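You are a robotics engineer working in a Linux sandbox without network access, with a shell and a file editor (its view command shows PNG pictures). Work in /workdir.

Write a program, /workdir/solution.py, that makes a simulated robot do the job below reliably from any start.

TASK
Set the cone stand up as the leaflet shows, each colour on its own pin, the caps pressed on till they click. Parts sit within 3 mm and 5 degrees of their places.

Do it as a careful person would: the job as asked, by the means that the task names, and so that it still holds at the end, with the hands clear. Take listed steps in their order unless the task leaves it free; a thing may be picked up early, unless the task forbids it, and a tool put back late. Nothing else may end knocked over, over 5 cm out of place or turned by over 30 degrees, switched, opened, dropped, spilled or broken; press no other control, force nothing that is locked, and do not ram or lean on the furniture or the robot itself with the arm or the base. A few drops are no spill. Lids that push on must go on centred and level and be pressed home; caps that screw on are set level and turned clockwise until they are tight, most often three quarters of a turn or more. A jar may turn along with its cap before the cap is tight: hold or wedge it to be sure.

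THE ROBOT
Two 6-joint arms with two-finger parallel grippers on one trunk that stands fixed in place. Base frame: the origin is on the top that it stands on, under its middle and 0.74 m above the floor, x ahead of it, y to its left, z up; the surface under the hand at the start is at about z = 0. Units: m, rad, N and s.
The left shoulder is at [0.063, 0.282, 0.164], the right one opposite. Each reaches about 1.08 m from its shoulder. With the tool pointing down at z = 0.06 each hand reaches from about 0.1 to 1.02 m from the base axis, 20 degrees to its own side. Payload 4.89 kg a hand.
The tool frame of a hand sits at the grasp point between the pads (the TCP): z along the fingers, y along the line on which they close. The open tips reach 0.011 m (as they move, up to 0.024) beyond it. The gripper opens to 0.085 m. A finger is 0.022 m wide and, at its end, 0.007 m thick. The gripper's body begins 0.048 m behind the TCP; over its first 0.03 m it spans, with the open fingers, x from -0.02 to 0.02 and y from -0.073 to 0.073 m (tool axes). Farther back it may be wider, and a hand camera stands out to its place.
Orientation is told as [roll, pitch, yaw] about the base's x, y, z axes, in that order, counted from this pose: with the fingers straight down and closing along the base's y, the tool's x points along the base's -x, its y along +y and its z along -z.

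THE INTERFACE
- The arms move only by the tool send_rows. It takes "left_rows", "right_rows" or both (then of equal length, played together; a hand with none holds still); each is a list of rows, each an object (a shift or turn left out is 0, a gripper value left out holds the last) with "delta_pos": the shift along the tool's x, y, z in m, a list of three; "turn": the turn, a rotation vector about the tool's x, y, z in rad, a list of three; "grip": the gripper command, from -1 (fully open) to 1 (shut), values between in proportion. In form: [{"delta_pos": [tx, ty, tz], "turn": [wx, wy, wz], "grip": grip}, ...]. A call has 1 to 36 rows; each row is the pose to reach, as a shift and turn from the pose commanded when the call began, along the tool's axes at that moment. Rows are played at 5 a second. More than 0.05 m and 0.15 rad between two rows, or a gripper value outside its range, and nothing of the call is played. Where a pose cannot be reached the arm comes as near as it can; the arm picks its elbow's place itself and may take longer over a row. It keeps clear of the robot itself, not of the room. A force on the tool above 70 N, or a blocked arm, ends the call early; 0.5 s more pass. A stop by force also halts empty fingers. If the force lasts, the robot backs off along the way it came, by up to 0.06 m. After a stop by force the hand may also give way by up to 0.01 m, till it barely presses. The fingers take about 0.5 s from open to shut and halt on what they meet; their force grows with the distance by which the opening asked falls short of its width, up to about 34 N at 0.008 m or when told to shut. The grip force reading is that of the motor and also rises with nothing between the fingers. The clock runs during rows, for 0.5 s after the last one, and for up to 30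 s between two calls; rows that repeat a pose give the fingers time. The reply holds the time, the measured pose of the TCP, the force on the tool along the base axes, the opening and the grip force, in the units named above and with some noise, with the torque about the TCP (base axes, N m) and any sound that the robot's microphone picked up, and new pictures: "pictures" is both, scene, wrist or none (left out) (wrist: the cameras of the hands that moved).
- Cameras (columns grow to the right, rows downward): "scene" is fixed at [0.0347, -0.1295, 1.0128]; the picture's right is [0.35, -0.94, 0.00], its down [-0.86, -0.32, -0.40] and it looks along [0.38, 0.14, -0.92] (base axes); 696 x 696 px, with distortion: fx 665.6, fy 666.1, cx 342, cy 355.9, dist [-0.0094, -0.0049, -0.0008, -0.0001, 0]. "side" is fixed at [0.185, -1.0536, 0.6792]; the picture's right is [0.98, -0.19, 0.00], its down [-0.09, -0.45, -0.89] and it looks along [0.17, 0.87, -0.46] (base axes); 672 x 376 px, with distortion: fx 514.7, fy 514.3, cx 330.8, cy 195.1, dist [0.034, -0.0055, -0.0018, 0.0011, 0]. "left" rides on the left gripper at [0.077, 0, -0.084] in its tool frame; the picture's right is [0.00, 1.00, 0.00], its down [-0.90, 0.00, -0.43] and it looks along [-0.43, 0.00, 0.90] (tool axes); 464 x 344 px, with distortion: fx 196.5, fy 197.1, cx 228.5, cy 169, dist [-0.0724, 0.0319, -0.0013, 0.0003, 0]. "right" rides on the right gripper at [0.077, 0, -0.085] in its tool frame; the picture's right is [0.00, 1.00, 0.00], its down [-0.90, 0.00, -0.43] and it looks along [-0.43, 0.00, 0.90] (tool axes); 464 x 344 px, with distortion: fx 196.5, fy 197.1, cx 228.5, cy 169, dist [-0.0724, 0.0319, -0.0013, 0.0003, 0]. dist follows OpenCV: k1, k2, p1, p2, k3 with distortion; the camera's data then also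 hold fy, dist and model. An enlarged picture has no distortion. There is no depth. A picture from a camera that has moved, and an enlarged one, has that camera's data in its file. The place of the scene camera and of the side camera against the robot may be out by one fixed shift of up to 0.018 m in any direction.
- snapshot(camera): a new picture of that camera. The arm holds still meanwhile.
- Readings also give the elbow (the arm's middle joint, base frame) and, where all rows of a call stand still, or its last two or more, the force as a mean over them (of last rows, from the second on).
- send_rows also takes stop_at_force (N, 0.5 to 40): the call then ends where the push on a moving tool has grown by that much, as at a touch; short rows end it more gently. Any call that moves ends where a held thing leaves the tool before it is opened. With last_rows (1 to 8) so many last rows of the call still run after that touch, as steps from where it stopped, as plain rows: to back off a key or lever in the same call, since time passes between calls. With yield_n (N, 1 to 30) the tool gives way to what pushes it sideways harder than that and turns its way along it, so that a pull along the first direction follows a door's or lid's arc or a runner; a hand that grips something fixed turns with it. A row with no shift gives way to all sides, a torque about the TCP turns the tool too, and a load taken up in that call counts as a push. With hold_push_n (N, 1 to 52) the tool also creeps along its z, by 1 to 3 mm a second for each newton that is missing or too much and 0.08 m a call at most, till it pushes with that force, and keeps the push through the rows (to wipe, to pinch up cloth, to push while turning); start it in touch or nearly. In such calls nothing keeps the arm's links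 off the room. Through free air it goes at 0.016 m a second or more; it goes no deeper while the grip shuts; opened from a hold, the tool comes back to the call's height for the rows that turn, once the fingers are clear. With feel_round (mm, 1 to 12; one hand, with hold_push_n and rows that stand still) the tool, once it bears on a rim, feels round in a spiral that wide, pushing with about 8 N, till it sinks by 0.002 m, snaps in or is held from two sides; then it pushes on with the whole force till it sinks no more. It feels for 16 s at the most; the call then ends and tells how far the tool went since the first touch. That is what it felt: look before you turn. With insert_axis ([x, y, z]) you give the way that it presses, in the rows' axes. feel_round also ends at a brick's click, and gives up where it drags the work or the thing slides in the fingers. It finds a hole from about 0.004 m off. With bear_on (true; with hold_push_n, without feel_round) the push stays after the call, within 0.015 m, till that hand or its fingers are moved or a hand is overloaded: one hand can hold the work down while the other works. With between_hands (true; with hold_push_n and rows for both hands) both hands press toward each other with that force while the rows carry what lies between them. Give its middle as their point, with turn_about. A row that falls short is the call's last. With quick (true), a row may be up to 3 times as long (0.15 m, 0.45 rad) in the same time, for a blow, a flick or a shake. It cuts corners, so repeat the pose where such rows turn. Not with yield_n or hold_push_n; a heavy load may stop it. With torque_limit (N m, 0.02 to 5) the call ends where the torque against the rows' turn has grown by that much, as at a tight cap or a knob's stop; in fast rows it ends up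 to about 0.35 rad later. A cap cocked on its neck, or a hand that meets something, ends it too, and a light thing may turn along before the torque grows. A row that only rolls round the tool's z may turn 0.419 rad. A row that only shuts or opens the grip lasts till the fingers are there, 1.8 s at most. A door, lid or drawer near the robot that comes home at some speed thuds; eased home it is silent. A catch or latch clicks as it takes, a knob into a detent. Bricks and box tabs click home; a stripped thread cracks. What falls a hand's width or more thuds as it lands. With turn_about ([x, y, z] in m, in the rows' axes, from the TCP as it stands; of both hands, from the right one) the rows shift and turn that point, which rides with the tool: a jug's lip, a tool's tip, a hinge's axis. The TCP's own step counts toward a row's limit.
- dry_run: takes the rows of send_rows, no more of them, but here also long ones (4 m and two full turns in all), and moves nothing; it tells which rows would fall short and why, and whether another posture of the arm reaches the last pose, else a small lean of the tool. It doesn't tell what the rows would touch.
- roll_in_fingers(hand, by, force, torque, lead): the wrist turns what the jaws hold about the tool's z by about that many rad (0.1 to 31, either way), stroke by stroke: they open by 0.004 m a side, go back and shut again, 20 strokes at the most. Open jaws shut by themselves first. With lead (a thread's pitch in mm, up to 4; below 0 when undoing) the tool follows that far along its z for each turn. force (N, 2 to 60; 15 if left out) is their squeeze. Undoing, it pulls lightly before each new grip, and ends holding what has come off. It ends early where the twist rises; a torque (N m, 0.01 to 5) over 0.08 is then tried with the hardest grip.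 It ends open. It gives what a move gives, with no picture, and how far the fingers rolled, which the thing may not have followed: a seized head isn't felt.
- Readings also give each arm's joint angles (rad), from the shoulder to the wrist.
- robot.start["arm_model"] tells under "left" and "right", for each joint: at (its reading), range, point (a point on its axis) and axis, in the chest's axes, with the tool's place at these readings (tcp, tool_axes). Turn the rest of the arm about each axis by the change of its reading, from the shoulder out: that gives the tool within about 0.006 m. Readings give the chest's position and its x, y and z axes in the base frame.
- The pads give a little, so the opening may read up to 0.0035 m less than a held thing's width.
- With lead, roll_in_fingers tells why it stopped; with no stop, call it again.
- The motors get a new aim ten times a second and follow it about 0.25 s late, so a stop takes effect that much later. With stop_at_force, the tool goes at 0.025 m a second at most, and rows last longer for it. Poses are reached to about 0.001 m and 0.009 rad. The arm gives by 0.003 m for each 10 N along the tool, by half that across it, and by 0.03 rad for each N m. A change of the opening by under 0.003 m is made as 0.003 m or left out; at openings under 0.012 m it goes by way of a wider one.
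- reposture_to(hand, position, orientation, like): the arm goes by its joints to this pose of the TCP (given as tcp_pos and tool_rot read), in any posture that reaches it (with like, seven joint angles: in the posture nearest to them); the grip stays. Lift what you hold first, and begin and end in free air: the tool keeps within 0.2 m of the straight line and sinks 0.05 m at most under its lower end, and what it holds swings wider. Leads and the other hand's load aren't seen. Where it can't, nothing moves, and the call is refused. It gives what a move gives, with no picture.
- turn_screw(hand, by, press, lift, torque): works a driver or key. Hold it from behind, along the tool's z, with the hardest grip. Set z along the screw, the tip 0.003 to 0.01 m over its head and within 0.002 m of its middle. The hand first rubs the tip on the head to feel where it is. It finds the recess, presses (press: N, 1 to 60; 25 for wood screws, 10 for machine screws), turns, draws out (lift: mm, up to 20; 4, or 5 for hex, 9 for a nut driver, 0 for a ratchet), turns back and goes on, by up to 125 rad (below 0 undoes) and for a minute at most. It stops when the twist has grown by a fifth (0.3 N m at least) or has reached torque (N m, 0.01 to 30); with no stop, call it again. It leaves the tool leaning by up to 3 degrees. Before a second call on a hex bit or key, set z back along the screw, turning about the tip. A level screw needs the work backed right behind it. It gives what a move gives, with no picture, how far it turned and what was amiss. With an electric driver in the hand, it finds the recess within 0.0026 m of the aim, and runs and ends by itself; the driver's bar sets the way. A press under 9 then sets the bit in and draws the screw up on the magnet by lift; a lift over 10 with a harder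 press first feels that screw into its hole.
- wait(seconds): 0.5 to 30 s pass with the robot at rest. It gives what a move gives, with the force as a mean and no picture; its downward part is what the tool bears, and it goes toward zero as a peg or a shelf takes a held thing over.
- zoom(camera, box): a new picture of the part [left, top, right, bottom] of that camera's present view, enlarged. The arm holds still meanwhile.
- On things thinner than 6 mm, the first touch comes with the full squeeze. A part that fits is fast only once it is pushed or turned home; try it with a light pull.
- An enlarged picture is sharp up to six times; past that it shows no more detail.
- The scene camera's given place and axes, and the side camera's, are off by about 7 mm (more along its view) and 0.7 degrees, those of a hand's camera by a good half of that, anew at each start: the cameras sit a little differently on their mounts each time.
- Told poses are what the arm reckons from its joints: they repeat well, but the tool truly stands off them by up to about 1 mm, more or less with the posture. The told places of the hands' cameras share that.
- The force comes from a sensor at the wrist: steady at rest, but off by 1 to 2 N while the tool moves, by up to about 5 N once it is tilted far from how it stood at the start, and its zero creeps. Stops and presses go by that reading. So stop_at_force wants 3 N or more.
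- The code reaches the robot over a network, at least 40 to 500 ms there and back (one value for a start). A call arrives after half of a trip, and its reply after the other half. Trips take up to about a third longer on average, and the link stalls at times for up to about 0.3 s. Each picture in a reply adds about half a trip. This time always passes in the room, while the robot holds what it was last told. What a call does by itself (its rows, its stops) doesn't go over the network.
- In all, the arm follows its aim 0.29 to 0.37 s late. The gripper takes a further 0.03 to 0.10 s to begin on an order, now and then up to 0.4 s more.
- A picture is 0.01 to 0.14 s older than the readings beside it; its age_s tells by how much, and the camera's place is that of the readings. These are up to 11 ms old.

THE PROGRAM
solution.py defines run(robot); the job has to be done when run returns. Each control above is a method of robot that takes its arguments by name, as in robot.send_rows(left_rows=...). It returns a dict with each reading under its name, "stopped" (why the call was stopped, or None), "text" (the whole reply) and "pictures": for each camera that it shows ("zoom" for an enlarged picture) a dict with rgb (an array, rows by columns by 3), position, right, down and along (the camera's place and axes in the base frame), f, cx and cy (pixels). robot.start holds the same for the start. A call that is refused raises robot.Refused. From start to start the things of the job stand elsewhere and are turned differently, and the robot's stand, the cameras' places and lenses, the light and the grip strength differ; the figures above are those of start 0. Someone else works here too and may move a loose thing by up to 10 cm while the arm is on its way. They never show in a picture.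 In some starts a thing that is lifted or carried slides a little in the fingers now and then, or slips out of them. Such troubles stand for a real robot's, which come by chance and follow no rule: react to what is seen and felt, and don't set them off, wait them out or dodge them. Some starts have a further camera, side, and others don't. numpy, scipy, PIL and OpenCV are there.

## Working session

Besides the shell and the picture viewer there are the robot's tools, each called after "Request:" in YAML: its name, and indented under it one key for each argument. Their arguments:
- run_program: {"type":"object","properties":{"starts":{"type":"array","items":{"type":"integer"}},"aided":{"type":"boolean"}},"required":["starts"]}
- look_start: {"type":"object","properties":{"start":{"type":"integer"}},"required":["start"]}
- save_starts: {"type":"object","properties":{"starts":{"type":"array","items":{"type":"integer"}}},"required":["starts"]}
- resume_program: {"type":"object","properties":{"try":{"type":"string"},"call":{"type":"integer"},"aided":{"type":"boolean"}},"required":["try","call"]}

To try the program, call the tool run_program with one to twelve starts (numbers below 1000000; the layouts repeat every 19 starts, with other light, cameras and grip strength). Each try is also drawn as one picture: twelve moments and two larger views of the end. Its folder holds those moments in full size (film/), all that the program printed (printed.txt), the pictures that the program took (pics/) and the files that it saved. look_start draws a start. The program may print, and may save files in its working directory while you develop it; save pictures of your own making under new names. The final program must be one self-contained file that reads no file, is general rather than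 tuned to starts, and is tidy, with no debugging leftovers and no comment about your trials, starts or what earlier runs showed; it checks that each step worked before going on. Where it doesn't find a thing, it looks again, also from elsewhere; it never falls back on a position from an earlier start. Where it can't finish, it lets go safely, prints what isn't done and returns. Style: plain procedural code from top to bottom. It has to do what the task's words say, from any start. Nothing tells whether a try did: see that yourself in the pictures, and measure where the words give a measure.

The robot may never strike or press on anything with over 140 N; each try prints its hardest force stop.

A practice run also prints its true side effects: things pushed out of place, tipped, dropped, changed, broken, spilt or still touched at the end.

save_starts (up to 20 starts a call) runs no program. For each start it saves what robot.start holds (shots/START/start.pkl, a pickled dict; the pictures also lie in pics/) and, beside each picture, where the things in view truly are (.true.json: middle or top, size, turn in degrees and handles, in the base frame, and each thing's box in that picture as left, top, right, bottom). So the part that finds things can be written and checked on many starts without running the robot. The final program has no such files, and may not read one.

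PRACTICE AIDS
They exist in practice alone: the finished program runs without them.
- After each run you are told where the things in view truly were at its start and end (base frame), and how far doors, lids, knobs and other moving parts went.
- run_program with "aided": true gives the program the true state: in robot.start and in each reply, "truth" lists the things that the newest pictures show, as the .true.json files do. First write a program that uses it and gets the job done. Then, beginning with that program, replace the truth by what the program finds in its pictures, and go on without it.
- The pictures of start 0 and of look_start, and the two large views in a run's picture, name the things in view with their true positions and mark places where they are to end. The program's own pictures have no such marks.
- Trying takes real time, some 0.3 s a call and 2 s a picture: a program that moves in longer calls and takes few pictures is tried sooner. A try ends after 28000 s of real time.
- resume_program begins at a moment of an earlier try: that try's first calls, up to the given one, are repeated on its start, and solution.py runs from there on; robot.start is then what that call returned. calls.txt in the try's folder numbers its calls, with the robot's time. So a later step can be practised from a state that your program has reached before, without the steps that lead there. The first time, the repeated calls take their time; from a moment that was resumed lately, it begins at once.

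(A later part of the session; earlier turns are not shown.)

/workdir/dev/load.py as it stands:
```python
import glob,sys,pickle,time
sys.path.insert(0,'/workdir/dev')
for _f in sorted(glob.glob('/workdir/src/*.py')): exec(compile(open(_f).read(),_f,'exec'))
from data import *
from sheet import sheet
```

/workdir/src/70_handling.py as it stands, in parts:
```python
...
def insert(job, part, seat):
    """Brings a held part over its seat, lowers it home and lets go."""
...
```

```bash
cd /workdir && sed -n 88,345p runs/026_start83/dev.log | cut -c1-190
```

```text
[328|563]   down 21.3 stop=False F=[0.2, 0.5, -1.0] B[  0.8 -18.2 150.4]
[334|573]   down 10.7 stop=False F=[0.4, 0.7, -1.3] B[ -0.2 -17.3 140. ]
[336|582]   down 111.8 stop=False F=[0.0, 0.4, -0.9] B[ -0.6 -17.1  28.3]
[337|585]   down 15.1 stop=True F=[0.6, 0.7, -0.4] B[ -0.3 -17.5  22.2]
[340|588]   m#53 cone 0.89/1 [ 0.8 -0.2  0.1] [ 6 -1  0] B[  0.  -17.2  22.3]
[341|588]   m#54 base 0.93/1 [ 0.5 -0.2 -0.4] [ 0  0 -3] 
[341|588] FILL cone yellow [ 82. -18.] real 394s
[341|588]   plans [ 491.  -235.4   51.4] ['0.44 left 0 True']
[349|602]   m#55 cone 0.89/1 [1.5 4.  0.1] [ 0 -1 -1] 
[352|607]   m#56 cone 0.93/1 [-0.1  0.1 -0.2] [ 0 -1 -2] 
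[357|616]   m#57 cone* 0.28/5 [0.  0.7 0.4] [  5 -10   0] 
[358|616]   m#58 cone* 0.61/61 [-4.   6.3 -3.6] [ -29 -210   -7] 
[358|616] SETBACK in measure_load the yellow cone cannot be made out in the fingers
[358|616]   SET DOWN yellow cone
[363|647]   down 60.0 stop=False F=[-0.3, 0.7, -0.4] B[169.3 170.   18.9]
[364|654]   down 28.0 stop=True F=[-0.1, 0.4, 0.7] B[169.5 169.8  -0.1]
[365|655]   LOSE yellow cone [ 525.4 -250.4   51.4]
[371|665]   reply stopped in row 6 (left hand): the arm was blocked; the commanded pose is now the measured  None [-0.2, 0.4, 0.2] [0.3935, 0.4089, 0.5085] 0.0616
[371|667] SETBACK in travel the left arm was held up
[374|668]   reply stopped in row 2 (left hand): the arm was blocked; the commanded pose is now the measured  None [-0.6, 0.5, 0.2] [0.3811, 0.3992, 0.5081] 0.0616
[374|670] SETBACK in travel the left arm was held up
[384|685]   LOSE mast [246.8 -19.3   5.9]
[384|685]   search #59 yellow cone [ 528.7 -251.8   50.9] up 1.00
[393|709]   search #61 yellow cone [ 528.3 -251.    51.6] up 1.00
[400|734]   search #64 mast [247.9 -28.6   5.9] up 0.00
[409|747]   search #66 mast [248.1 -28.2   6. ] up 0.00
[409|747]   plans [ 528.3 -251.    51.6] ['0.44 left 0 True']
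[414|757]   reply stopped in row 9 (left hand): the arm was blocked (forearm on something outside); the comm None [-0.9, 1.0, -0.1] [0.3757, 0.4138, 0.5114] 0.0668
[414|760] SETBACK in travel the left arm was held up
[414|760]   plans [ 528.3 -251.    51.6] ['0.42 left 0 True']
[420|770]   m#69 cone 0.87/1 [-0.5  6.3 -0.1] [ 1 -1  3] 
[423|775]   m#70 cone 0.93/1 [-0.2 -0.2 -0. ] [ 0 -1 -3] 
[428|783]   m#71 cone* 0.27/5 [ 0.2 -0.9  0.4] [-6 -3  0] 
[429|783]   m#72 cone* 0.91/57 [-0.7  5.8 -0.5] [ 5 -8  0] 
[434|792]   m#73 cone* 0.90/1 [1.  0.6 0.4] [-1  2  0] 
[441|798]   m#74 base 0.95/6 [6.  1.4 0.1] [ 0 -1 -1] 
[442|798]   m#76 cone* 0.88/1 [-0.4 -0.  -0.3] [2 0 0] 
[448|809]   down 21.5 stop=False F=[-0.5, 0.4, -1.1] B[ 82.5 -17.6 150.4]
[453|817]   down 10.2 stop=False F=[-0.3, 0.4, -0.5] B[ 82.4 -17.9 140.8]
[455|826]   down 112.6 stop=False F=[-0.5, 0.3, -0.3] B[ 82.8 -17.9  28.6]
[456|830]   down 15.4 stop=True F=[0.0, 0.2, 0.8] B[ 82.7 -17.8  22.7]
[459|833]   m#77 cone 0.92/1 [ 1.  -0.2  0.1] [-5 -2  0] B[ 82.  -17.   22.3]
[460|833]   m#78 base 0.96/1 [-0.   0.3  0.2] [ 0  0 -1] 
[460|833] FILL cap orange [-82. -18.] real 545s
[460|833]   plans [610.5 -98.    6.6] ['0.87 left 0 True']
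[466|840]   m#79 cap 0.99/1 [3.1 3.5 0.3] [0 0 0] 
[469|845]   m#80 cap 0.97/1 [-0.2 -0.2  0.1] [0 0 0] 
[474|852]   m#81 cap* 0.19/5 [-0.3  4.3 -0.5] [-5 -5 -1] 
[475|852]   m#82 cap* 0.90/11 [-0.4  7.6  0.6] [-9 -1 -1] 
[480|859]   m#83 cap* 0.81/1 [ 0.9  0.7 -0.7] [ 7 -3  0] 
[487|865]   m#84 base 0.90/1 [-0.3  0.1  0.5] [ 0 -1  0] 
[488|865]   m#86 cap* 0.82/1 [-0.2 -0.7 -0.5] [1 1 0] 
[494|876]   down 20.3 stop=False F=[-0.4, 0.6, 0.5] B[-82.1 -18.1 149.7]
[500|885]   down 9.7 stop=False F=[0.0, -0.5, 1.8] B[-81.7 -18.1 140.3]
[501|885]   reply None snap [-6.7, 1.4, 17.5] [0.4024, 0.0402, 0.1572] 0.0312
[502|890]   down 14.1 stop=False F=[1.0, -3.3, 2.2] B[-81.5 -18.1 132.4]
[505|893]   m#87 cap 0.95/1 [-0.2 -0.2 -0.1] [-1  0  0] B[-81.8 -18.2 135.1]
[506|893]   m#88 base 0.94/1 [-0.5  0.2 -0.8] [ 0  0 -1] 
[506|893] FILL cap orange [  0. -18.] real 580s
[506|893]   plans [ 267.9 -257.3    6.7] ['0.99 left 0 True']
[512|902]   LOSE cap [ 267.9 -257.3    6.7]
[512|902] SETBACK in pick something has been moved
[524|923]   search #89 cap [ 452.1 -418.6    6.6] up 1.00
[535|944]   search #91 cap [ 451.2 -418.     7.2] up 1.00
[535|944]   plans [ 451.2 -418.     7.2] ['1.63 right 0 True']
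[544|972]   m#94 cap 0.94/1 [-0.3 -0.2 -0.1] [0 0 0] 
[547|977]   m#95 cap 0.92/1 [-0.1 -0.3  0. ] [0 0 0] 
[552|985]   m#96 cap* 0.94/1 [ 0.2 -0.6  0.2] [3 1 0] 
[564|1006]   m#97 cap* 0.93/3 [-3.  -0.8 -0.3] [-3  0 -2] 
[571|1012]   m#98 base 0.69/13 [-4.1  3.8  0.3] [0 0 5] 
[572|1012]   m#100 cap* 0.95/1 [0.6 0.5 0.1] [-1  1  0] 
[578|1023]   down 20.8 stop=False F=[0.1, 1.1, -0.6] B[  0.2 -17.9 150.2]
[584|1032]   down 9.8 stop=True F=[0.4, 1.0, 0.2] B[ -0.2 -17.7 145.4]
[586|1033]   m#101 cap* 0.96/1 [ 0.3 -0.1 -0.6] [ 2 -1  0] 
[592|1040]   down 4.6 stop=False F=[0.1, 1.1, -1.0] B[  0.5 -18.5 149.9]
[598|1048]   down 9.7 stop=True F=[0.5, 0.9, 0.2] B[ -0.1 -18.  146.3]
[600|1050]   m#102 cap* 0.97/1 [-0.3  0.2  0.5] [1 0 0] 
[606|1057]   down 3.3 stop=False F=[0.1, 0.9, -1.3] B[ -1.1 -18.9 150.6]
[612|1066]   down 10.2 stop=True F=[0.1, 1.5, -0.3] B[ -0.4 -18.3 145.8]
[614|1067]   m#103 cap* 0.94/1 [ 0.1 -0.4  0.1] [0 0 0] 
[620|1074]   down 3.3 stop=False F=[0.5, 0.8, -0.9] B[  1.1 -18.3 150.4]
[626|1083]   down 10.9 stop=True F=[0.1, 1.4, -0.4] B[  0.4 -19.2 145.7]
[628|1084]   m#104 cap* 0.96/1 [-0.1  0.3 -0.1] [0 0 0] 
[634|1091]   down 3.3 stop=False F=[-0.1, 1.5, -0.8] B[ -0.2 -18.5 150.1]
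[640|1100]   down 9.7 stop=True F=[0.3, 1.3, 0.2] B[ -0.2 -18.8 145.9]
[642|1101]   m#105 cap* 0.97/1 [0.2 0.2 0.1] [0 0 0] 
[648|1108]   down 3.2 stop=False F=[0.2, 1.2, -0.7] B[  0.5 -16.5 150.6]
[652|1114]   down 10.3 stop=True F=[0.1, 0.7, -0.5] B[ -0.3 -17.2 145.5]
[654|1115]   m#106 cap* 0.97/1 [-0.  -0.2 -0.4] [-1 -2  0] 
[660|1123]   down 4.3 stop=False F=[0.3, 0.9, -0.8] B[ -1.8 -18.5 149.8]
[666|1131]   down 9.4 stop=True F=[0.1, 1.4, -0.4] B[ -1.2 -18.1 146. ]
[668|1132]   m#107 cap* 0.96/1 [-0.  -0.   0.3] [-1  2  0] 
[674|1139]   down 3.3 stop=False F=[0.1, 1.3, -1.1] B[  1.7 -17.9 150.4]
[680|1148]   down 10.1 stop=True F=[0.4, 1.2, -0.3] B[  2.6 -18.7 145.7]
[682|1150] SETBACK in insert the cap does not go in
[682|1150]   SET DOWN cap
[687|1178]   down 60.0 stop=False F=[0.0, 1.3, -0.7] B[-212.8 -133.7   19.6]
[688|1184]   down 28.0 stop=True F=[-0.2, 1.4, -0.6] B[-212.8 -133.6    0.4]
[689|1186]   LOSE cap [324.6 199.9   7.5]
[700|1200]   search #108 cap [324.2 204.5   6.8] up 1.00
[707|1213]   search #110 cap [328.3 205.1   7. ] up 1.00
[707|1213]   plans [328.3 205.1   7. ] ['0.95 right 0 True']
[716|1240]   m#113 cap 0.96/1 [-4.  -5.   0.2] [0 0 0] 
[719|1245]   m#114 cap 0.96/1 [ 0.1 -0.1  0.1] [0 0 0] 
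[724|1253]   m#115 cap* 0.93/1 [-0.1 -0.8  0.1] [-5  4  0] 
[729|1261]   m#116 cap* 0.97/1 [-2.4 -0.2 -0.5] [-2 -2  0] 
[736|1267]   m#117 base 0.92/12 [-1.4 -5.9  0. ] [ 0  1 -1] 
[737|1267]   m#119 cap* 0.96/1 [ 0.1 -0.1  0.5] [-1 -1  0] 
[743|1278]   down 21.2 stop=False F=[0.1, 1.2, -0.7] B[  0.  -18.3 149.3]
[748|1286]   down 8.9 stop=False F=[0.1, 1.5, -0.7] B[ -0.  -18.3 141. ]
[749|1286]   reply None snap [-0.2, 0.0, 17.3] [0.3825, -0.042, 0.1584] 0.032
[750|1292]   down 14.8 stop=False F=[3.8, 3.0, -0.7] B[ -0.6 -18.  133.5]
[753|1295]   m#120 cap 0.91/1 [0.1 0.2 0.4] [0 0 0] B[ -0.2 -17.9 135.6]
[754|1295]   m#121 base 0.97/1 [ 0.2 -0.3 -0.5] [ 0  0 -1] 
[754|1295] FILL cap orange [ 82. -18.] real 811s
[754|1295]   plans [ 388.1 -540.2    6.9] ['1.60 right 0 True']
[760|1308]   LOSE cap [ 388.1 -540.2    6.9]
[760|1308] SETBACK in pick something has been moved
[772|1327]   search #122 cap None
[781|1341]   search #124 cap [ 268.1 -258.7    6.7] up 1.00
[788|1358]   search #128 cap [ 268.7 -258.1    7.3] up 1.00
[788|1358]   plans [ 268.7 -258.1    7.3] ['1.01 left 0 True']
[797|1384]   m#131 cap 0.91/1 [-5.6  4.1 -0. ] [0 0 0] 
[800|1389]   m#132 cap 0.02/13 [-3.2  5.6  0. ] [0 0 0] 
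[801|1391]   LOSE cap [ 263.1 -254.     7.3]
[801|1391] SETBACK in pick the cap is not where it was
[813|1414]   search #133 cap [ 303.4 -333.4    6.5] up 1.00
[823|1439]   search #135 cap [ 303.3 -333.8    6.8] up 1.00
[823|1439]   plans [ 303.3 -333.8    6.8] ['1.43 left 20 True']
[832|1471]   m#138 cap 0.90/1 [-7.2  2.2  0.6] [0 0 0] 
[835|1476]   m#139 cap 0.90/1 [0.  0.2 0.4] [0 0 0] 
[840|1484]   m#140 cap* 0.15/5 [0.4 1.2 0. ] [-1 -1  0] 
[841|1484]   m#141 cap* 0.91/21 [1.  6.  0.2] [-9 -6 -3] 
[846|1490]   m#142 cap* 0.89/1 [ 0.6 -0.6  0.2] [ 2 -1  1] 
[853|1496]   m#143 base 0.98/5 [-7.4  0.3  1.1] [ 0  0 -3] 
[854|1496]   m#145 cap* 0.89/1 [-0.3  0.  -0. ] [0 1 0] 
[860|1507]   down 19.0 stop=False F=[-0.3, 0.0, 0.0] B[ 81.3 -17.8 150.2]
[866|1516]   down 9.6 stop=False F=[0.8, -0.8, 1.3] B[ 81.9 -18.3 140.5]
[867|1516]   reply None snap [-2.9, -0.2, 18.1] [0.3635, -0.1161, 0.1623] 0.0316
[868|1522]   down 14.3 stop=False F=[0.8, -2.7, -0.1] B[ 82.3 -17.6 134.3]
[871|1524]   m#146 cap 0.89/1 [ 0.2 -0.2  0.4] [0 2 0] B[ 82.1 -17.8 135.6]
[872|1524]   m#147 base 0.94/1 [-0.1 -0.2 -0. ] [1 0 0] 
[872|1524] FILL mast pale [ 0. 44.] real 939s
[872|1524]   plans [248.1 -28.2   6. ] ['0.69 left 45 True']
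[878|1535]   m#148 mast 0.99/2 [-8.7 -3.  -0.1] [ 0  0 -9] 
[882|1541]   m#149 mast 0.99/1 [ 0.1 -0.5 -0.1] [0 0 1] 
[893|1554]   m#150 mast* 0.76/13 [ 0.8  4.5 -0.8] [-13   9   9] 
[893|1554]   swing [-0.   0.4 -0.2]
[893|1554]   m#153 mast* 0.82/7 [ 0.4  0.  -0.3] [  9   4 -11] 
[908|1578]   m#156 mast* 0.99/1 [ 0.8  0.8 -0.8] [2 9 0] 
[908|1578]   swing [-0.1  0.   0.4]
[908|1578]   m#159 mast* 0.98/1 [ 0.4 -0.  -0.4] [1 4 1] 
[909|1578]   m#162 base 1.00/2 [ 6.8 -7.1 -1. ] [0 0 7] 
[916|1585]   m#163 base 0.79/13 [ 0.9 -0.3 -0.8] [ 0  0 -3] 
[922|1592]   m#165 mast* 1.00/1 [ 0.2  0.2 -0.2] [-4  2 -1] 
[922|1592]   swing [-0.1  0.   0.4]
[922|1592]   m#168 mast* 1.00/1 [ 0.3  0.  -0.4] [-2  4 -2] 
[928|1601]   down 21.6 stop=False F=[-1.6, 0.5, -0.6] B[-0.2 44.6 62.5]
[935|1616]   down 26.0 stop=False F=[-2.8, 0.4, -0.2] B[-0.9 44.6 37.4]
[936|1618]   down 13.4 stop=True F=[-3.2, 1.0, -5.7] B[-0.1 44.1 25.9]
[939|1621]   m#171 mast 0.88/1 [ 0.9  0.2 -0.9] [ 0 -5  2] B[-0.4 44.9 17.1]
[940|1621]   m#172 base 0.94/1 [-0.2 -0.  -0.2] [ 0  0 -1] 
[940|1621] FILL guide pale [ 0. 44.] real 997s
[940|1621]   plans [477.6 226.   23.3] ['0.82 right 0 True']
[949|1640]   m#173 guide 0.90/1 [ 2.   0.9 -0.1] [  0   0 -15] 
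[952|1645]   m#174 guide 0.91/1 [-0.  -0.2 -0.1] [0 0 0] 
[957|1652]   m#175 guide* 0.92/1 [ 0.1 -1.8  0.3] [0 2 3] 
[961|1657]   m#176 guide* 0.91/1 [-0.3 -0.1  0.1] [ 0 -2 -1] 
[971|1668]   m#177 mast 0.97/6 [-0.7  8.2  2.3] [3 3 0] B[-8.3 42.3 19.6]
[972|1668]   m#179 guide* 0.87/1 [0.4 0.7 0. ] [ 0 -1 -2] 
[978|1677]   down 20.3 stop=False F=[0.1, 1.2, -0.9] B[ -7.9  42.  273.8]
[984|1686]   down 10.8 stop=True F=[0.4, 1.7, 0.4] B[ -8.3  42.  268.7]
[986|1687]   m#180 guide* 0.87/1 [-0.4 -0.5 -0. ] [0 1 1] 
[992|1694]   down 4.1 stop=False F=[0.1, 1.6, -1.0] B[ -7.5  41.8 273.4]
[998|1703]   down 9.4 stop=True F=[0.2, 1.5, 0.4] B[ -7.4  41.7 268.6]
[1000|1704]   m#181 guide* 0.89/1 [-0.1  0.1 -1. ] [-1  2  0] 
[1006|1712]   down 3.1 stop=False F=[0.5, 1.5, -1.2] B[ -7.8  41.7 274.2]
[1012|1720]   down 11.1 stop=True F=[0.3, 1.0, 0.4] B[ -8.4  42.1 269.5]
[1014|1721]   m#182 guide* 0.87/1 [-0.5 -0.   0.2] [ 0 -9  0] 
[1020|1728]   down 4.1 stop=False F=[0.1, 0.8, -1.1] B[ -6.4  42.4 273.6]
[1026|1737]   down 10.3 stop=True F=[0.6, 1.9, 0.3] B[ -5.5  41.5 269.6]
[1028|1738]   m#183 guide* 0.88/1 [0.  0.1 0.2] [1 2 0] 
[1034|1745]   down 3.3 stop=False F=[0.5, 1.5, -0.4] B[ -6.4  40.8 273.6]
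[1040|1754]   down 10.0 stop=True F=[0.3, 1.2, 0.1] B[ -7.6  40.2 269.2]
[1042|1755]   m#184 guide* 0.89/1 [ 0.2  0.2 -0.4] [ 1 -6  0] 
[1048|1762]   down 3.6 stop=False F=[0.2, 1.5, -0.9] B[ -6.8  42.4 273.7]
[1054|1770]   down 9.8 stop=True F=[0.2, 1.2, 0.0] B[ -7.7  42.3 269.7]
[1056|1772]   m#185 guide* 0.90/1 [ 0.2 -0.1  0.7] [1 4 0] 
[1062|1779]   down 3.5 stop=False F=[0.2, 1.2, -0.6] B[ -8.8  42.1 273.7]
[1068|1788]   down 9.2 stop=True F=[0.2, 1.6, -0.2] B[ -8.9  42.2 269.1]
[1070|1789]   m#186 guide* 0.89/1 [ 0.2 -0.1 -0.3] [ 0 -2  0] 
[1076|1796]   down 3.3 stop=False F=[0.0, 1.4, -0.9] B[ -5.2  42.1 273.8]
[1082|1804]   down 10.5 stop=True F=[-0.2, 1.7, 0.3] B[ -4.9  41.6 269.4]
[1084|1806] SETBACK in insert the guide does not go in
[1084|1806]   SET DOWN guide
[1089|1820]   down 60.0 stop=False F=[0.2, 1.2, -0.8] B[  3.8 177.9  21.3]
[1090|1827]   down 28.0 stop=True F=[-0.1, 1.7, 0.0] B[  4.4 177.8   1.2]
[1091|1828]   LOSE guide [573.2 -99.9  23.4]
[1102|1849]   search #187 guide [ 579.5 -110.2   23.1] up 1.00
[1112|1867]   search #189 guide [ 579.2 -109.6   22.8] up 1.00
[1112|1867]   plans [ 579.2 -109.6   22.8] ['0.83 left 20 True']
[1120|1882]   m#192 guide 1.00/1 [3.9 4.1 0.5] [ 0  0 -4] 
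[1123|1888]   m#193 guide 1.00/1 [-0.3 -0.   0.2] [ 0  0 -1] 
[1128|1895]   m#194 guide* 0.37/5 [0.3 5.2 0.1] [  7   4 -13] 
[1129|1895]   m#195 guide* 0.90/11 [5.8 6.  3. ] [ 8 15 10] 
[1133|1900]   m#196 guide* 0.76/5 [ 0.5  0.  -0.1] [ 1  5 -3] 
[1143|1911]   m#197 mast 0.60/13 [ 0.4 -3.4 -0. ] [-3  1  0] B[-5.1 43.5 19.6]
[1152|1928]   search #199 base [399.9 -52.8  28. ] up 1.00
[1152|1928]   LOSE mast [442.6 -55.6 143.7]
[1152|1928] SETBACK in insert the mast is not where it was
[1159|1938]   search #201 mast [667.  118.5   5.9] up 0.00
[1163|1954]   search #203 mast [444.8 -57.4 142. ] up 1.00
[1163|1954]   SET DOWN guide
[1169|1999]   down 60.0 stop=False F=[-1.1, 0.0, 0.2] B[-287.1  -98.1   20.8]
[1170|2005]   down 28.0 stop=True F=[-0.7, -0.3, 0.9] B[-287.5  -98.4    0.8]
[1171|2007]   LOSE guide [374.5 250.1  22.8]
[1180|2023]   search #205 guide [602.3 116.1  25.7] up 0.96
[1187|2050]   search #207 guide None
[1194|2069]   search #210 guide [366.3 238.8  22.9] up 1.00
[1201|2112]   search #214 guide [366.4 240.3  23.1] up 1.00
[1201|2112]   plans [444.8 -57.4 142. ] ['0.81 left 45 True']
[1208|2155]   m#217 mast 1.00/1 [ 0.9 -5.6  0.3] [ -1   0 -12] B[-1.3 46.8 18.3]
[1211|2162]   m#218 mast 0.81/1 [ 1.4 -0.5 -0. ] [0 0 0] B[-1.2 48.3 18.3]
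[1221|2175]   m#219 mast* 0.94/1 [-2.1  0.9  2. ] [ 10 -23 -10] 
[1221|2175]   swing [-0.2  0.   0.4]
[1221|2175]   m#222 mast* 0.94/1 [ 0.3 -0.  -0.3] [1 4 1] 
[1229|2181]   m#225 mast* 0.96/1 [-0.1  0.4  0.1] [ 0 -1  1] 
[1229|2181]   swing [-0.2  0.   0.4]
[1229|2181]   m#228 mast* 0.95/1 [ 0.4 -0.  -0.3] [0 4 1] 
[1230|2181]   m#231 base 0.96/1 [1.5 0.4 0.4] [ 0  0 -3] 
[1237|2188]   m#232 base 0.81/1 [ 0.1  0.4 -0.1] [0 0 6] 
[1243|2193]   m#234 mast* 0.99/1 [-0.1  0.   0.1] [ 0 -1  0] 
[1243|2193]   swing [-0.2  0.   0.4]
[1243|2193]   m#237 mast* 0.99/1 [ 0.4 -0.  -0.3] [0 4 0] 
[1249|2203]   down 22.1 stop=False F=[-1.3, -0.4, -0.4] B[ 0.2 42.5 62. ]
[1256|2217]   down 25.8 stop=False F=[0.6, 0.1, -0.9] B[ 0.2 45.  37. ]
[1257|2219]   down 13.0 stop=False F=[0.9, 0.4, 1.9] B[ 0.2 44.6 24. ]
[1258|2222]   down 15.0 stop=True F=[-0.9, 0.1, 0.5] B[ 0.4 44.4 19.6]
[1261|2224]   m#240 mast 0.99/1 [0.6 0.1 0. ] [ 3 -2  1] B[-0.2 44.6 18. ]
[1262|2224]   m#241 base 0.89/1 [ 0.6 -0.3 -0.1] [-1  0 -2] 
[1262|2224]   plans [366.4 240.3  23.1] ['1.05 left 20 True']
[1269|2235]   m#242 guide 0.96/2 [11.4  4.1  0.3] [0 0 1] 
[1272|2240]   m#243 guide 1.00/1 [-0.1 -0.3  0.4] [ 0  0 -1] 
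[1277|2248]   m#244 guide* 0.28/5 [ 0.2 -1.5  0. ] [-4  2  7] 
[1278|2248]   m#245 guide* 0.96/7 [-0.1  6.8 -0.6] [-5  4  1] 
[1284|2256]   m#246 guide* 0.86/1 [0.8 0.2 0.8] [ 3  4 -1] 
[1294|2267]   m#247 mast 0.46/13 [ 6.4 -3.6  0. ] [0 2 0] B[ 1.5 51.  18.1]
[1303|2283]   search #249 base [403.9 -37.4  28.3] up 1.00
[1303|2283]   LOSE mast [446.3 -48.  142.4]
[1303|2283] SETBACK in insert the mast is not where it was
[1310|2292]   search #251 mast [444.1 -55.8 142.7] up 1.00
[1317|2301]   search #253 mast [444.6 -55.4 142.8] up 1.00
[1317|2301]   SET DOWN guide
[1323|2344]   down 60.0 stop=False F=[-1.1, -0.4, 0.3] B[-271.3  -97.3   21.2]
[1324|2350]   down 28.0 stop=True F=[-1.3, -0.3, 0.4] B[-270.9  -97.     2. ]
[1325|2352]   LOSE guide [375.2 249.1  24.2]
[1334|2365]   search #256 guide [363.7 243.3  23.1] up 1.00
[1341|2397]   search #258 guide [375.3 249.   23.1] up 1.00
```

```bash
cd /workdir && sed -n 1,88p runs/026_start83/dev.log | cut -c1-190; grep -h "^\[[0-9|]*\] calib" runs/026_start{76,77,78,79,80,81,82}/dev.log | cut -c1-200; grep -i "blocked" runs/0*/dev.log | cut -c1-210 | head -20
```

```text
[22|33] calib 8 sup 0.91 [4.7 2.7 4.1]mm [-1.  11.1  0.5]mrad [2.3 1.6 8.1]mm [3.7 1.8 0.1]mrad [401.2 -42.7   0.1]
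[22|33]   search #0 cap None
[24|62]   no route right [ 358.5 -499.2  419.8]
[26|65]   no route right [ 358.5 -499.2  419.8]
[26|65]   NO WAY right [ 358.5 -499.2  419.8]
[26|65]   no route right [ 422.5 -534.2  413.7]
[28|69]   no route right [ 422.5 -534.2  413.7]
[28|69]   NO WAY right [ 422.5 -534.2  413.7]
[28|69]   no route right [ 358.3 -500.   419.8]
[30|72]   no route right [ 358.3 -500.   419.8]
[30|72]   NO WAY right [ 358.3 -500.   419.8]
[49|102] calib 5 sup 0.33 [2.7 1.9 6.4]mm [-3.4  6.4 -1. ]mrad [2.3 1.6 8.1]mm [3.7 1.8 0.1]mrad [406.8 -48.1   0.4]
[67|135] calib 5 sup 0.94 [2.7 1.9 6.4]mm [-3.4  6.4 -1. ]mrad [-0.7  0.8  8.7]mm [2.9 3.8 1.6]mrad [401.7 -44.6   0.3]
[67|135] FILL holder black [-82. -18.] real 134s
[67|135]   plans [390.6 262.6  20.3] ['0.58 right 35 True']
[73|147]   m#0 holder 0.90/1 [ 1.5 -2.6  0.2] [ 1  0 -1] 
[76|152]   m#1 holder 0.89/1 [-0.2  0.   0.3] [1 1 2] 
[81|160]   m#2 holder* 0.89/1 [0.3 0.6 0. ] [0 0 0] 
[86|167]   m#3 holder* 0.60/5 [-0.8 -1.6  0.2] [35  2 24] 
[87|167]   m#4 holder* 0.81/1 [-0.6 -1.7 -0.1] [1 1 1] 
[94|174]   m#5 base 0.98/1 [ 0.3 -0.3 -0.5] [0 0 0] 
[95|174]   m#7 holder* 0.83/1 [0.3 0.1 0. ] [-1  0 -1] 
[101|186]   down 22.8 stop=False F=[-0.1, -1.9, -1.5] B[-82.8 -17.5 149.5]
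[107|195]   down 9.5 stop=False F=[0.3, -1.6, -1.3] B[-82.1 -18.3 140.4]
[109|205]   down 116.4 stop=False F=[0.6, -0.9, -1.8] B[-82.1 -18.6  23.8]
[110|208]   down 14.8 stop=True F=[0.3, -0.9, -0.7] B[-82.2 -18.3  18.5]
[113|211]   m#8 holder 0.88/1 [-0.4  0.7 -0.1] [1 1 0] B[-82.6 -18.6  17.9]
[114|211]   m#9 base 0.95/1 [-0.1  0.4 -0.2] [0 0 0] 
[114|211] FILL holder black [  0. -18.] real 179s
[114|211]   plans [237.6 253.   20.5] ['0.81 right 35 True']
[123|222]   m#10 holder 0.87/1 [ 1.5 -1.8  0.2] [1 0 0] 
[126|227]   m#11 holder 0.92/1 [ 0.1 -0.2  0.2] [0 1 1] 
[131|235]   m#12 holder* 0.88/1 [0.2 0.9 0.4] [1 1 1] 
[138|243]   m#13 holder* 0.90/1 [ 0.2  0.3 -0. ] [ 0 -1  0] 
[145|249]   m#14 base 0.93/1 [ 0.2 -0.1  0.4] [0 0 0] 
[146|249]   m#16 holder* 0.85/1 [-0.1  0.2  0. ] [0 0 0] 
[152|259]   down 20.5 stop=False F=[-1.4, -1.6, -1.8] B[  0.2 -17.7 149.8]
[158|268]   down 9.6 stop=False F=[-1.5, -1.4, -1.4] B[ -0.3 -18.1 140.4]
[160|278]   down 116.4 stop=False F=[-1.0, -1.7, -1.4] B[ -0.  -17.7  24.1]
[161|281]   down 15.1 stop=True F=[-1.7, -1.3, -0.6] B[ -0.3 -17.6  18.5]
[164|284]   m#17 holder 0.87/1 [-0.1  0.7  0.1] [3 0 0] B[ -0.7 -18.2  18.1]
[165|284]   m#18 base 0.94/1 [-0.3 -0.1  0.3] [1 0 0] 
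[165|284] FILL holder black [ 82. -18.] real 223s
[165|284]   plans [141.8 -13.7  20.6] ['1.37 left 35 True']
[172|296]   m#19 holder 0.31/13 [-3.6  5.5  0. ] [0 0 0] 
[173|298]   LOSE holder [141.8 -13.7  20.6]
[173|298] SETBACK in pick the holder is not where it was
[184|317]   search #20 holder [142.6 -15.   20.3] up 1.00
[195|341]   search #22 holder [142.5 -14.6  21.3] up 1.00
[195|341]   plans [142.5 -14.6  21.3] ['1.41 left 35 True']
[202|362]   m#25 holder 0.87/6 [-2.2  5.8  0.3] [1 0 2] 
[205|368]   m#26 holder 0.83/1 [-0.3 -0.1 -0.1] [1 0 2] 
[210|375]   m#27 holder* 0.27/5 [-0.2  1.2 -0.3] [12  3  8] 
[211|375]   m#28 holder* 0.84/43 [0.8 6.8 0.4] [-4  1 -4] 
[216|386]   m#29 holder* 0.52/5 [1.3 0.5 0.6] [-19  30 -14] 
[217|386]   m#30 holder* 0.88/29 [1.5 0.5 0.6] [1 1 1] 
[224|394]   m#31 base 0.91/3 [ 5.5 -2.6  0.5] [ 0 -1 -3] 
[225|394]   m#33 holder* 0.83/1 [-0.1  0.  -0.1] [-1 -1  0] 
[231|405]   down 20.9 stop=False F=[-0.3, 0.8, 0.2] B[ 81.7 -17.8 149.5]
[237|414]   down 9.1 stop=False F=[-0.4, -0.1, 0.0] B[ 82.1 -17.8 139.9]
[239|424]   down 115.9 stop=False F=[-0.6, 0.1, 0.8] B[ 81.7 -18.2  24.3]
[240|426]   down 15.3 stop=True F=[-0.8, 0.0, 0.4] B[ 82.3 -18.2  18.8]
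[243|430]   m#34 holder 0.90/1 [ 0.4 -0.1  0.5] [-2 -1  0] B[ 82.  -17.6  18.5]
[244|430]   m#35 base 0.93/1 [ 0.3 -0.2  0.5] [ 0 -1  0] 
[244|430] FILL cone red [-82. -18.] real 316s
[244|430]   plans [ 453.5 -328.    51.5] ['0.80 left 20 True']
[252|445]   m#36 cone 0.88/5 [-7.6 -2.2  0.3] [1 1 0] 
[255|450]   m#37 cone 0.86/1 [ 0.2 -0.1  0.3] [ 1  1 -1] 
[260|458]   m#38 cone* 0.36/5 [-0.9  2.3  0. ] [-31 -28 -11] 
[261|458]   m#39 cone* 0.85/16 [ 0.2  1.4 -1.4] [ 40 -11  16] 
[267|472]   m#40 cone* 0.85/1 [1.2 2.2 0.5] [-1  0  0] 
[274|477]   m#41 base 0.97/1 [-0.2  2.   0. ] [-1 -1  1] 
[275|477]   m#43 cone* 0.85/1 [-0.2 -0.1 -0.3] [0 1 0] 
[281|488]   down 20.9 stop=False F=[-0.3, 0.4, -0.4] B[-81.3 -18.1 150.6]
[287|497]   down 11.0 stop=False F=[-0.5, 0.0, -0.7] B[-81.6 -18.8 140.1]
[289|507]   down 111.9 stop=False F=[-0.7, 0.0, -1.1] B[-82.  -19.1  28.3]
[290|510]   down 15.1 stop=True F=[-0.7, 0.4, 0.7] B[-81.8 -18.7  22.6]
[293|513]   m#44 cone 0.92/1 [-0.4  0.1 -0.2] [-1 -1  0] B[-82.  -18.4  22. ]
[294|513]   m#45 base 0.93/1 [-0.3  0.1  0.1] [0 0 0] 
[294|513] FILL cone teal [  0. -18.] real 357s
[294|513]   plans [ 119.7 -218.7   51.3] ['0.56 right 0 True']
[301|524]   m#46 cone 0.92/1 [ 1.1 -1.3 -0.1] [ 0 -2 -1] 
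[304|530]   m#47 cone 0.94/1 [-0.1  0.1  0.3] [ 0 -1 -2] 
[309|537]   m#48 cone* 0.91/1 [-0.3  0.3 -0.8] [ 7 -1  0] 
[314|545]   m#49 cone* 0.91/1 [-0.3 -2.2 -0.1] [-1 -2  0] 
[321|551]   m#50 base 0.95/12 [-5.8  0.8 -0.8] [1 1 5] 
[322|551]   m#52 cone* 0.90/1 [-0.   0.3  0.1] [1 0 0] 
[328|563]   down 21.3 stop=False F=[0.2, 0.5, -1.0] B[  0.8 -18.2 150.4]
[22|29] calib 8 sup 0.91 [-3.5  1.4 -3.9]mm [1.1 7.1 1.4]mrad [ 2.2 -3.7  0. ]mm [ 0.7 -6.7  1. ]mrad [352.7   9.3   0.3]
[42|63] calib 5 sup 0.92 [-2.8  0.6 -3. ]mm [0.8 4.9 1.1]mrad [ 2.2 -3.7  0. ]mm [ 0.7 -6.7  1. ]mrad [352.9   8.9   0.3]
[61|88] calib 5 sup 0.93 [-2.8  0.6 -3. ]mm [0.8 4.9 1.1]mrad [ 0.1 -3.1  1.2]mm [ 2.1 -4.9  2. ]mrad [353.3   8.4  -0. ]
[22|39] calib 8 sup 0.91 [ 0.6  4.5 -3.6]mm [-1.2  5.7  7.8]mrad [ 2.3  0.2 -6.1]mm [-5.8 -8.2 -8.3]mrad [364.6   0.1  -1. ]
[42|83] calib 5 sup 0.93 [ 1.8  4.  -2.8]mm [-2.4  4.   6.1]mrad [ 2.3  0.2 -6.1]mm [-5.8 -8.2 -8.3]mrad [363.6   0.5  -0.6]
[61|116] calib 5 sup 0.93 [ 1.8  4.  -2.8]mm [-2.4  4.   6.1]mrad [ 1.1  0.3 -6.8]mm [-3.6 -6.6 -8.4]mrad [364.   -0.3   0.1]
[22|32] calib 8 sup 0.86 [ 1.1 -8.3 -5.4]mm [ 2.3  2.  -2.4]mrad [0.4 1.2 0.1]mm [-1.  -2.9 -1.1]mrad [362.4  11.3   0.1]
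[44|90] calib 5 sup 0.93 [  1.8  -0.8 -12.3]mm [ 0.8  5.8 -1.7]mrad [0.4 1.2 0.1]mm [-1.  -2.9 -1.1]mrad [361.8  11.5  -0.5]
[65|118] calib 5 sup 0.92 [  1.8  -0.8 -12.3]mm [ 0.8  5.8 -1.7]mrad [0.7 1.1 0. ]mm [ 0.  -4.1 -0.8]mrad [362.4  11.4  -0.3]
[22|29] calib 8 sup 0.91 [ 0.3 -0.3 -6.7]mm [0.9 9.1 0.6]mrad [ 1.9  5.6 -4.7]mm [3.7 3.6 0.9]mrad [404.  -40.4  -1.5]
[44|65] calib 5 sup 0.93 [ 1.6 -1.7 -5.9]mm [-1.8  8.  -2.6]mrad [ 1.9  5.6 -4.7]mm [3.7 3.6 0.9]mrad [402.8 -40.1  -0.9]
[61|92] calib 5 sup 0.91 [ 1.6 -1.7 -5.9]mm [-1.8  8.  -2.6]mrad [ 0.7  5.3 -4.6]mm [5.6 4.3 0.7]mrad [403.5 -41.1  -0.3]
[22|31] calib 8 sup 0.90 [0.4 1.5 4.5]mm [ 2.7 -0.6  0.9]mrad [ -0.6   4.1 -10.3]mm [-0.7 -1.9  2. ]mrad [354.6  60.2  -0.2]
[39|62] calib 5 sup 0.94 [0.4 1.8 5.5]mm [ 4.7 -1.6 -1.8]mrad [ -0.6   4.1 -10.3]mm [-0.7 -1.9  2. ]mrad [353.3  59.4  -0.1]
[58|89] calib 5 sup 0.92 [0.4 1.8 5.5]mm [ 4.7 -1.6 -1.8]mrad [-2.3  3.6 -9.4]mm [2.7 0.4 1. ]mrad [353.6  59.3  -0.9]
[22|32] calib 8 sup 0.89 [-0.5 -1.1  2.7]mm [ 2.6 12.8  5.7]mrad [ 4.1  4.3 -4.6]mm [ 7.6 -4.9  5.6]mrad [455.3 -78.9  -0.4]
[48|84] calib 5 sup 0.95 [ 0.5 -1.9  3.9]mm [ 2.2 10.1  5.1]mrad [ 4.1  4.3 -4.6]mm [ 7.6 -4.9  5.6]mrad [453.4 -78.6  -0.5]
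[65|115] calib 5 sup 0.94 [ 0.5 -1.9  3.9]mm [ 2.2 10.1  5.1]mrad [ 4.   4.  -4.9]mm [12.  -5.7  2.2]mrad [453.3 -79.6  -0.4]
[22|35] calib 8 sup 0.92 [-2.5 -1.9 -7.5]mm [-9.   6.1 -3.3]mrad [ 0.6 -2.3  1.3]mm [-4.3 -7.7  4.5]mrad [318.1   9.5   0.3]
[42|72] calib 5 sup 0.94 [-1.7 -2.6 -7. ]mm [-9.2  4.1 -3.5]mrad [ 0.6 -2.3  1.3]mm [-4.3 -7.7  4.5]mrad [318.2   9.4  -0.1]
[63|103] calib 5 sup 0.91 [-1.7 -2.6 -7. ]mm [-9.2  4.1 -3.5]mrad [-0.5 -2.2  1.3]mm [-3.7 -5.4  7. ]mrad [318.   10.   -0.1]
runs/009_start4/dev.log:    return any(costs[index] < BLOCKED and go_to(job, hand, [views[index]]) for index in np.argsort(costs)[:3])
runs/009_start4/dev.log:    return any(costs[index] < BLOCKED and go_to(job, hand, [views[index]]) for index in np.argsort(costs)[:3])
runs/012_start44/dev.log:[671|878]   reply stopped in row 2 (left hand): the arm was blocked (forearm on something outside); the comm None [0.2, -0.6, -2.7] [0.3662, -0.0313, 0.1848] 0.024
runs/019_start66/dev.log:[155|328]   reply stopped in row 9 (right hand): the arm was blocked (hand on something outside); the comman None [1.1, 1.1, 0.4] [0.5107, -0.3657, 0.0497] 0.058
runs/019_start66/dev.log:[185|385]   reply stopped in row 10 (right hand): the arm was blocked (hand on something outside); the comma None [1.1, 1.9, 1.2] [0.5054, -0.371, 0.0379] 0.058
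runs/019_start66/dev.log:[214|442]   reply stopped in row 10 (right hand): the arm was blocked (hand on something outside); the comma None [1.2, 1.4, 1.3] [0.5049, -0.3694, 0.0384] 0.058
runs/019_start66/dev.log:[245|500]   reply stopped in row 10 (right hand): the arm was blocked (hand on something outside); the comma None [0.9, 1.8, 1.0] [0.5056, -0.3715, 0.0382] 0.058
runs/021_start66/dev.log:[420|2121]   reply stopped in row 2 (right hand): the arm was blocked (forearm on something outside); the com None [1.7, 1.2, -0.9] [0.3834, -0.0187, 0.138] 0.0439
runs/026_start83/dev.log:[371|665]   reply stopped in row 6 (left hand): the arm was blocked; the commanded pose is now the measured  None [-0.2, 0.4, 0.2] [0.3935, 0.4089, 0.5085] 0.0616
runs/026_start83/dev.log:[374|668]   reply stopped in row 2 (left hand): the arm was blocked; the commanded pose is now the measured  None [-0.6, 0.5, 0.2] [0.3811, 0.3992, 0.5081] 0.0616
runs/026_start83/dev.log:[414|757]   reply stopped in row 9 (left hand): the arm was blocked (forearm on something outside); the comm None [-0.9, 1.0, -0.1] [0.3757, 0.4138, 0.5114] 0.0668
```

```bash
cd /workdir && cat dev/cases.py; OMP_NUM_THREADS=1 python3 - <<'E'
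import pickle,sys
sys.path.insert(0,'.')
import numpy as np
for s in range(76,84):
    d=pickle.load(open(f'runs/026_start{s}/log.pkl','rb'))
    j=d['job']; print(s,j['walls'], j['clutter'].n, j['clutter'].data[:-1].min(0) if j['clutter'].n>1 else '', j['clutter'].data[:-1].max(0) if j['clutter'].n>1 else '')
E
ls runs/026_start83/pics | head -30; sed -n 366,376p runs/026_start83/calls.txt | cut -c1-250
```

```text
exec(open('/workdir/dev/load.py').read())
import zlib
np.set_printoptions(precision=1,suppress=True,linewidth=170)
_L={}
def runlog(run):
    if run not in _L: _L[run]=pickle.load(open(sorted(glob.glob(f'/workdir/runs/{run}*'))[0]+'/log.pkl','rb'))
    return _L[run]
def unpack(blob):
    job,part,pics,a=pickle.loads(zlib.decompress(blob))
    for p in job['parts']: p['model']=MODELS[p['kind']]; p.setdefault('attempts',0)
    job.setdefault('random',np.random.default_rng(0))
    for p in pics:
        p['rgb']=p['rgb'].astype(np.float32); p['smooth']=cv2.GaussianBlur(22*np.sqrt(p['rgb']+10),(0,0),0.8)
    return job,part,pics,a
def case(run,n):
    return unpack([c for c in runlog(run)['cases'] if c[1]==n][-1][2])
def draw(job,part,pic,at,text='',scale=1):
    im=np.ascontiguousarray(cv2.resize(pic['rgb'].clip(0,255).astype(np.uint8),None,fx=scale,fy=scale,interpolation=cv2.INTER_CUBIC))
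    if at is not None:
        for u in visible_edges(job,pic,part,at)[1]: cv2.circle(im,(int(((u[0]+.5)*scale-.5)*8),int(((u[1]+.5)*scale-.5)*8)),6,(0,255,0),-1,cv2.LINE_AA,3)
    cv2.putText(im,text,(4,16),0,0.5,(255,0,255),1,cv2.LINE_AA); return im
def diff(a,b,axes=np.eye(3)): return f"{axes.T@(b[:3,3]-a[:3,3])*1e3}mm {axes.T@turn_vector(b[:3,:3]@a[:3,:3].T)*1e3}mrad"
76 [0.7  0.59] 5292 [ 0.21  -0.8    0.015] [ 0.68  -0.36   0.285]
77 [0.697 0.587] 5471 [ 0.21  -0.8    0.015] [ 0.68  -0.35   0.285]
78 [0.751 0.581] 5836 [ 0.    -0.8    0.015] [0.73  0.39  0.285]
79 [0.748 0.536] 3818 [ 0.    -0.8    0.015] [0.63  0.25  0.285]
80 [0.697 0.65 ] 6420 [ 0.21  -0.8    0.015] [ 0.68  -0.29   0.285]
81 [0.754 0.539] 5471 [ 0.    -0.8    0.015] [0.74  0.24  0.285]
82 [0.649 0.641] 5958 [ 0.16  -0.8    0.015] [ 0.63  -0.27   0.285]
83 [0.754 0.554] 4329 [ 0.    -0.8    0.015] [0.57  0.24  0.285]
000_left.json
000_left.png
000_right.json
000_right.png
000_scene.json
000_scene.png
000_side.json
000_side.png
007_zoom.json
007_zoom.png
010_zoom.json
010_zoom.png
012_zoom.json
012_zoom.png
015_zoom.json
015_zoom.png
018_zoom.json
018_zoom.png
021_zoom.json
021_zoom.png
023_zoom.json
023_zoom.png
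026_zoom.json
026_zoom.png
046_zoom.json
046_zoom.png
050_zoom.json
050_zoom.png
053_zoom.json
053_zoom.png
366 656.5 s send_rows
367 657.8 s send_rows
368 658.1 s dry_run
369 659.3 s send_rows
370 665.0 s send_rows
371 666.8 s send_rows
372 667.9 s send_rows
373 668.2 s dry_run
374 670.1 s send_rows
375 671.2 s send_rows
376 671.5 s dry_run
```

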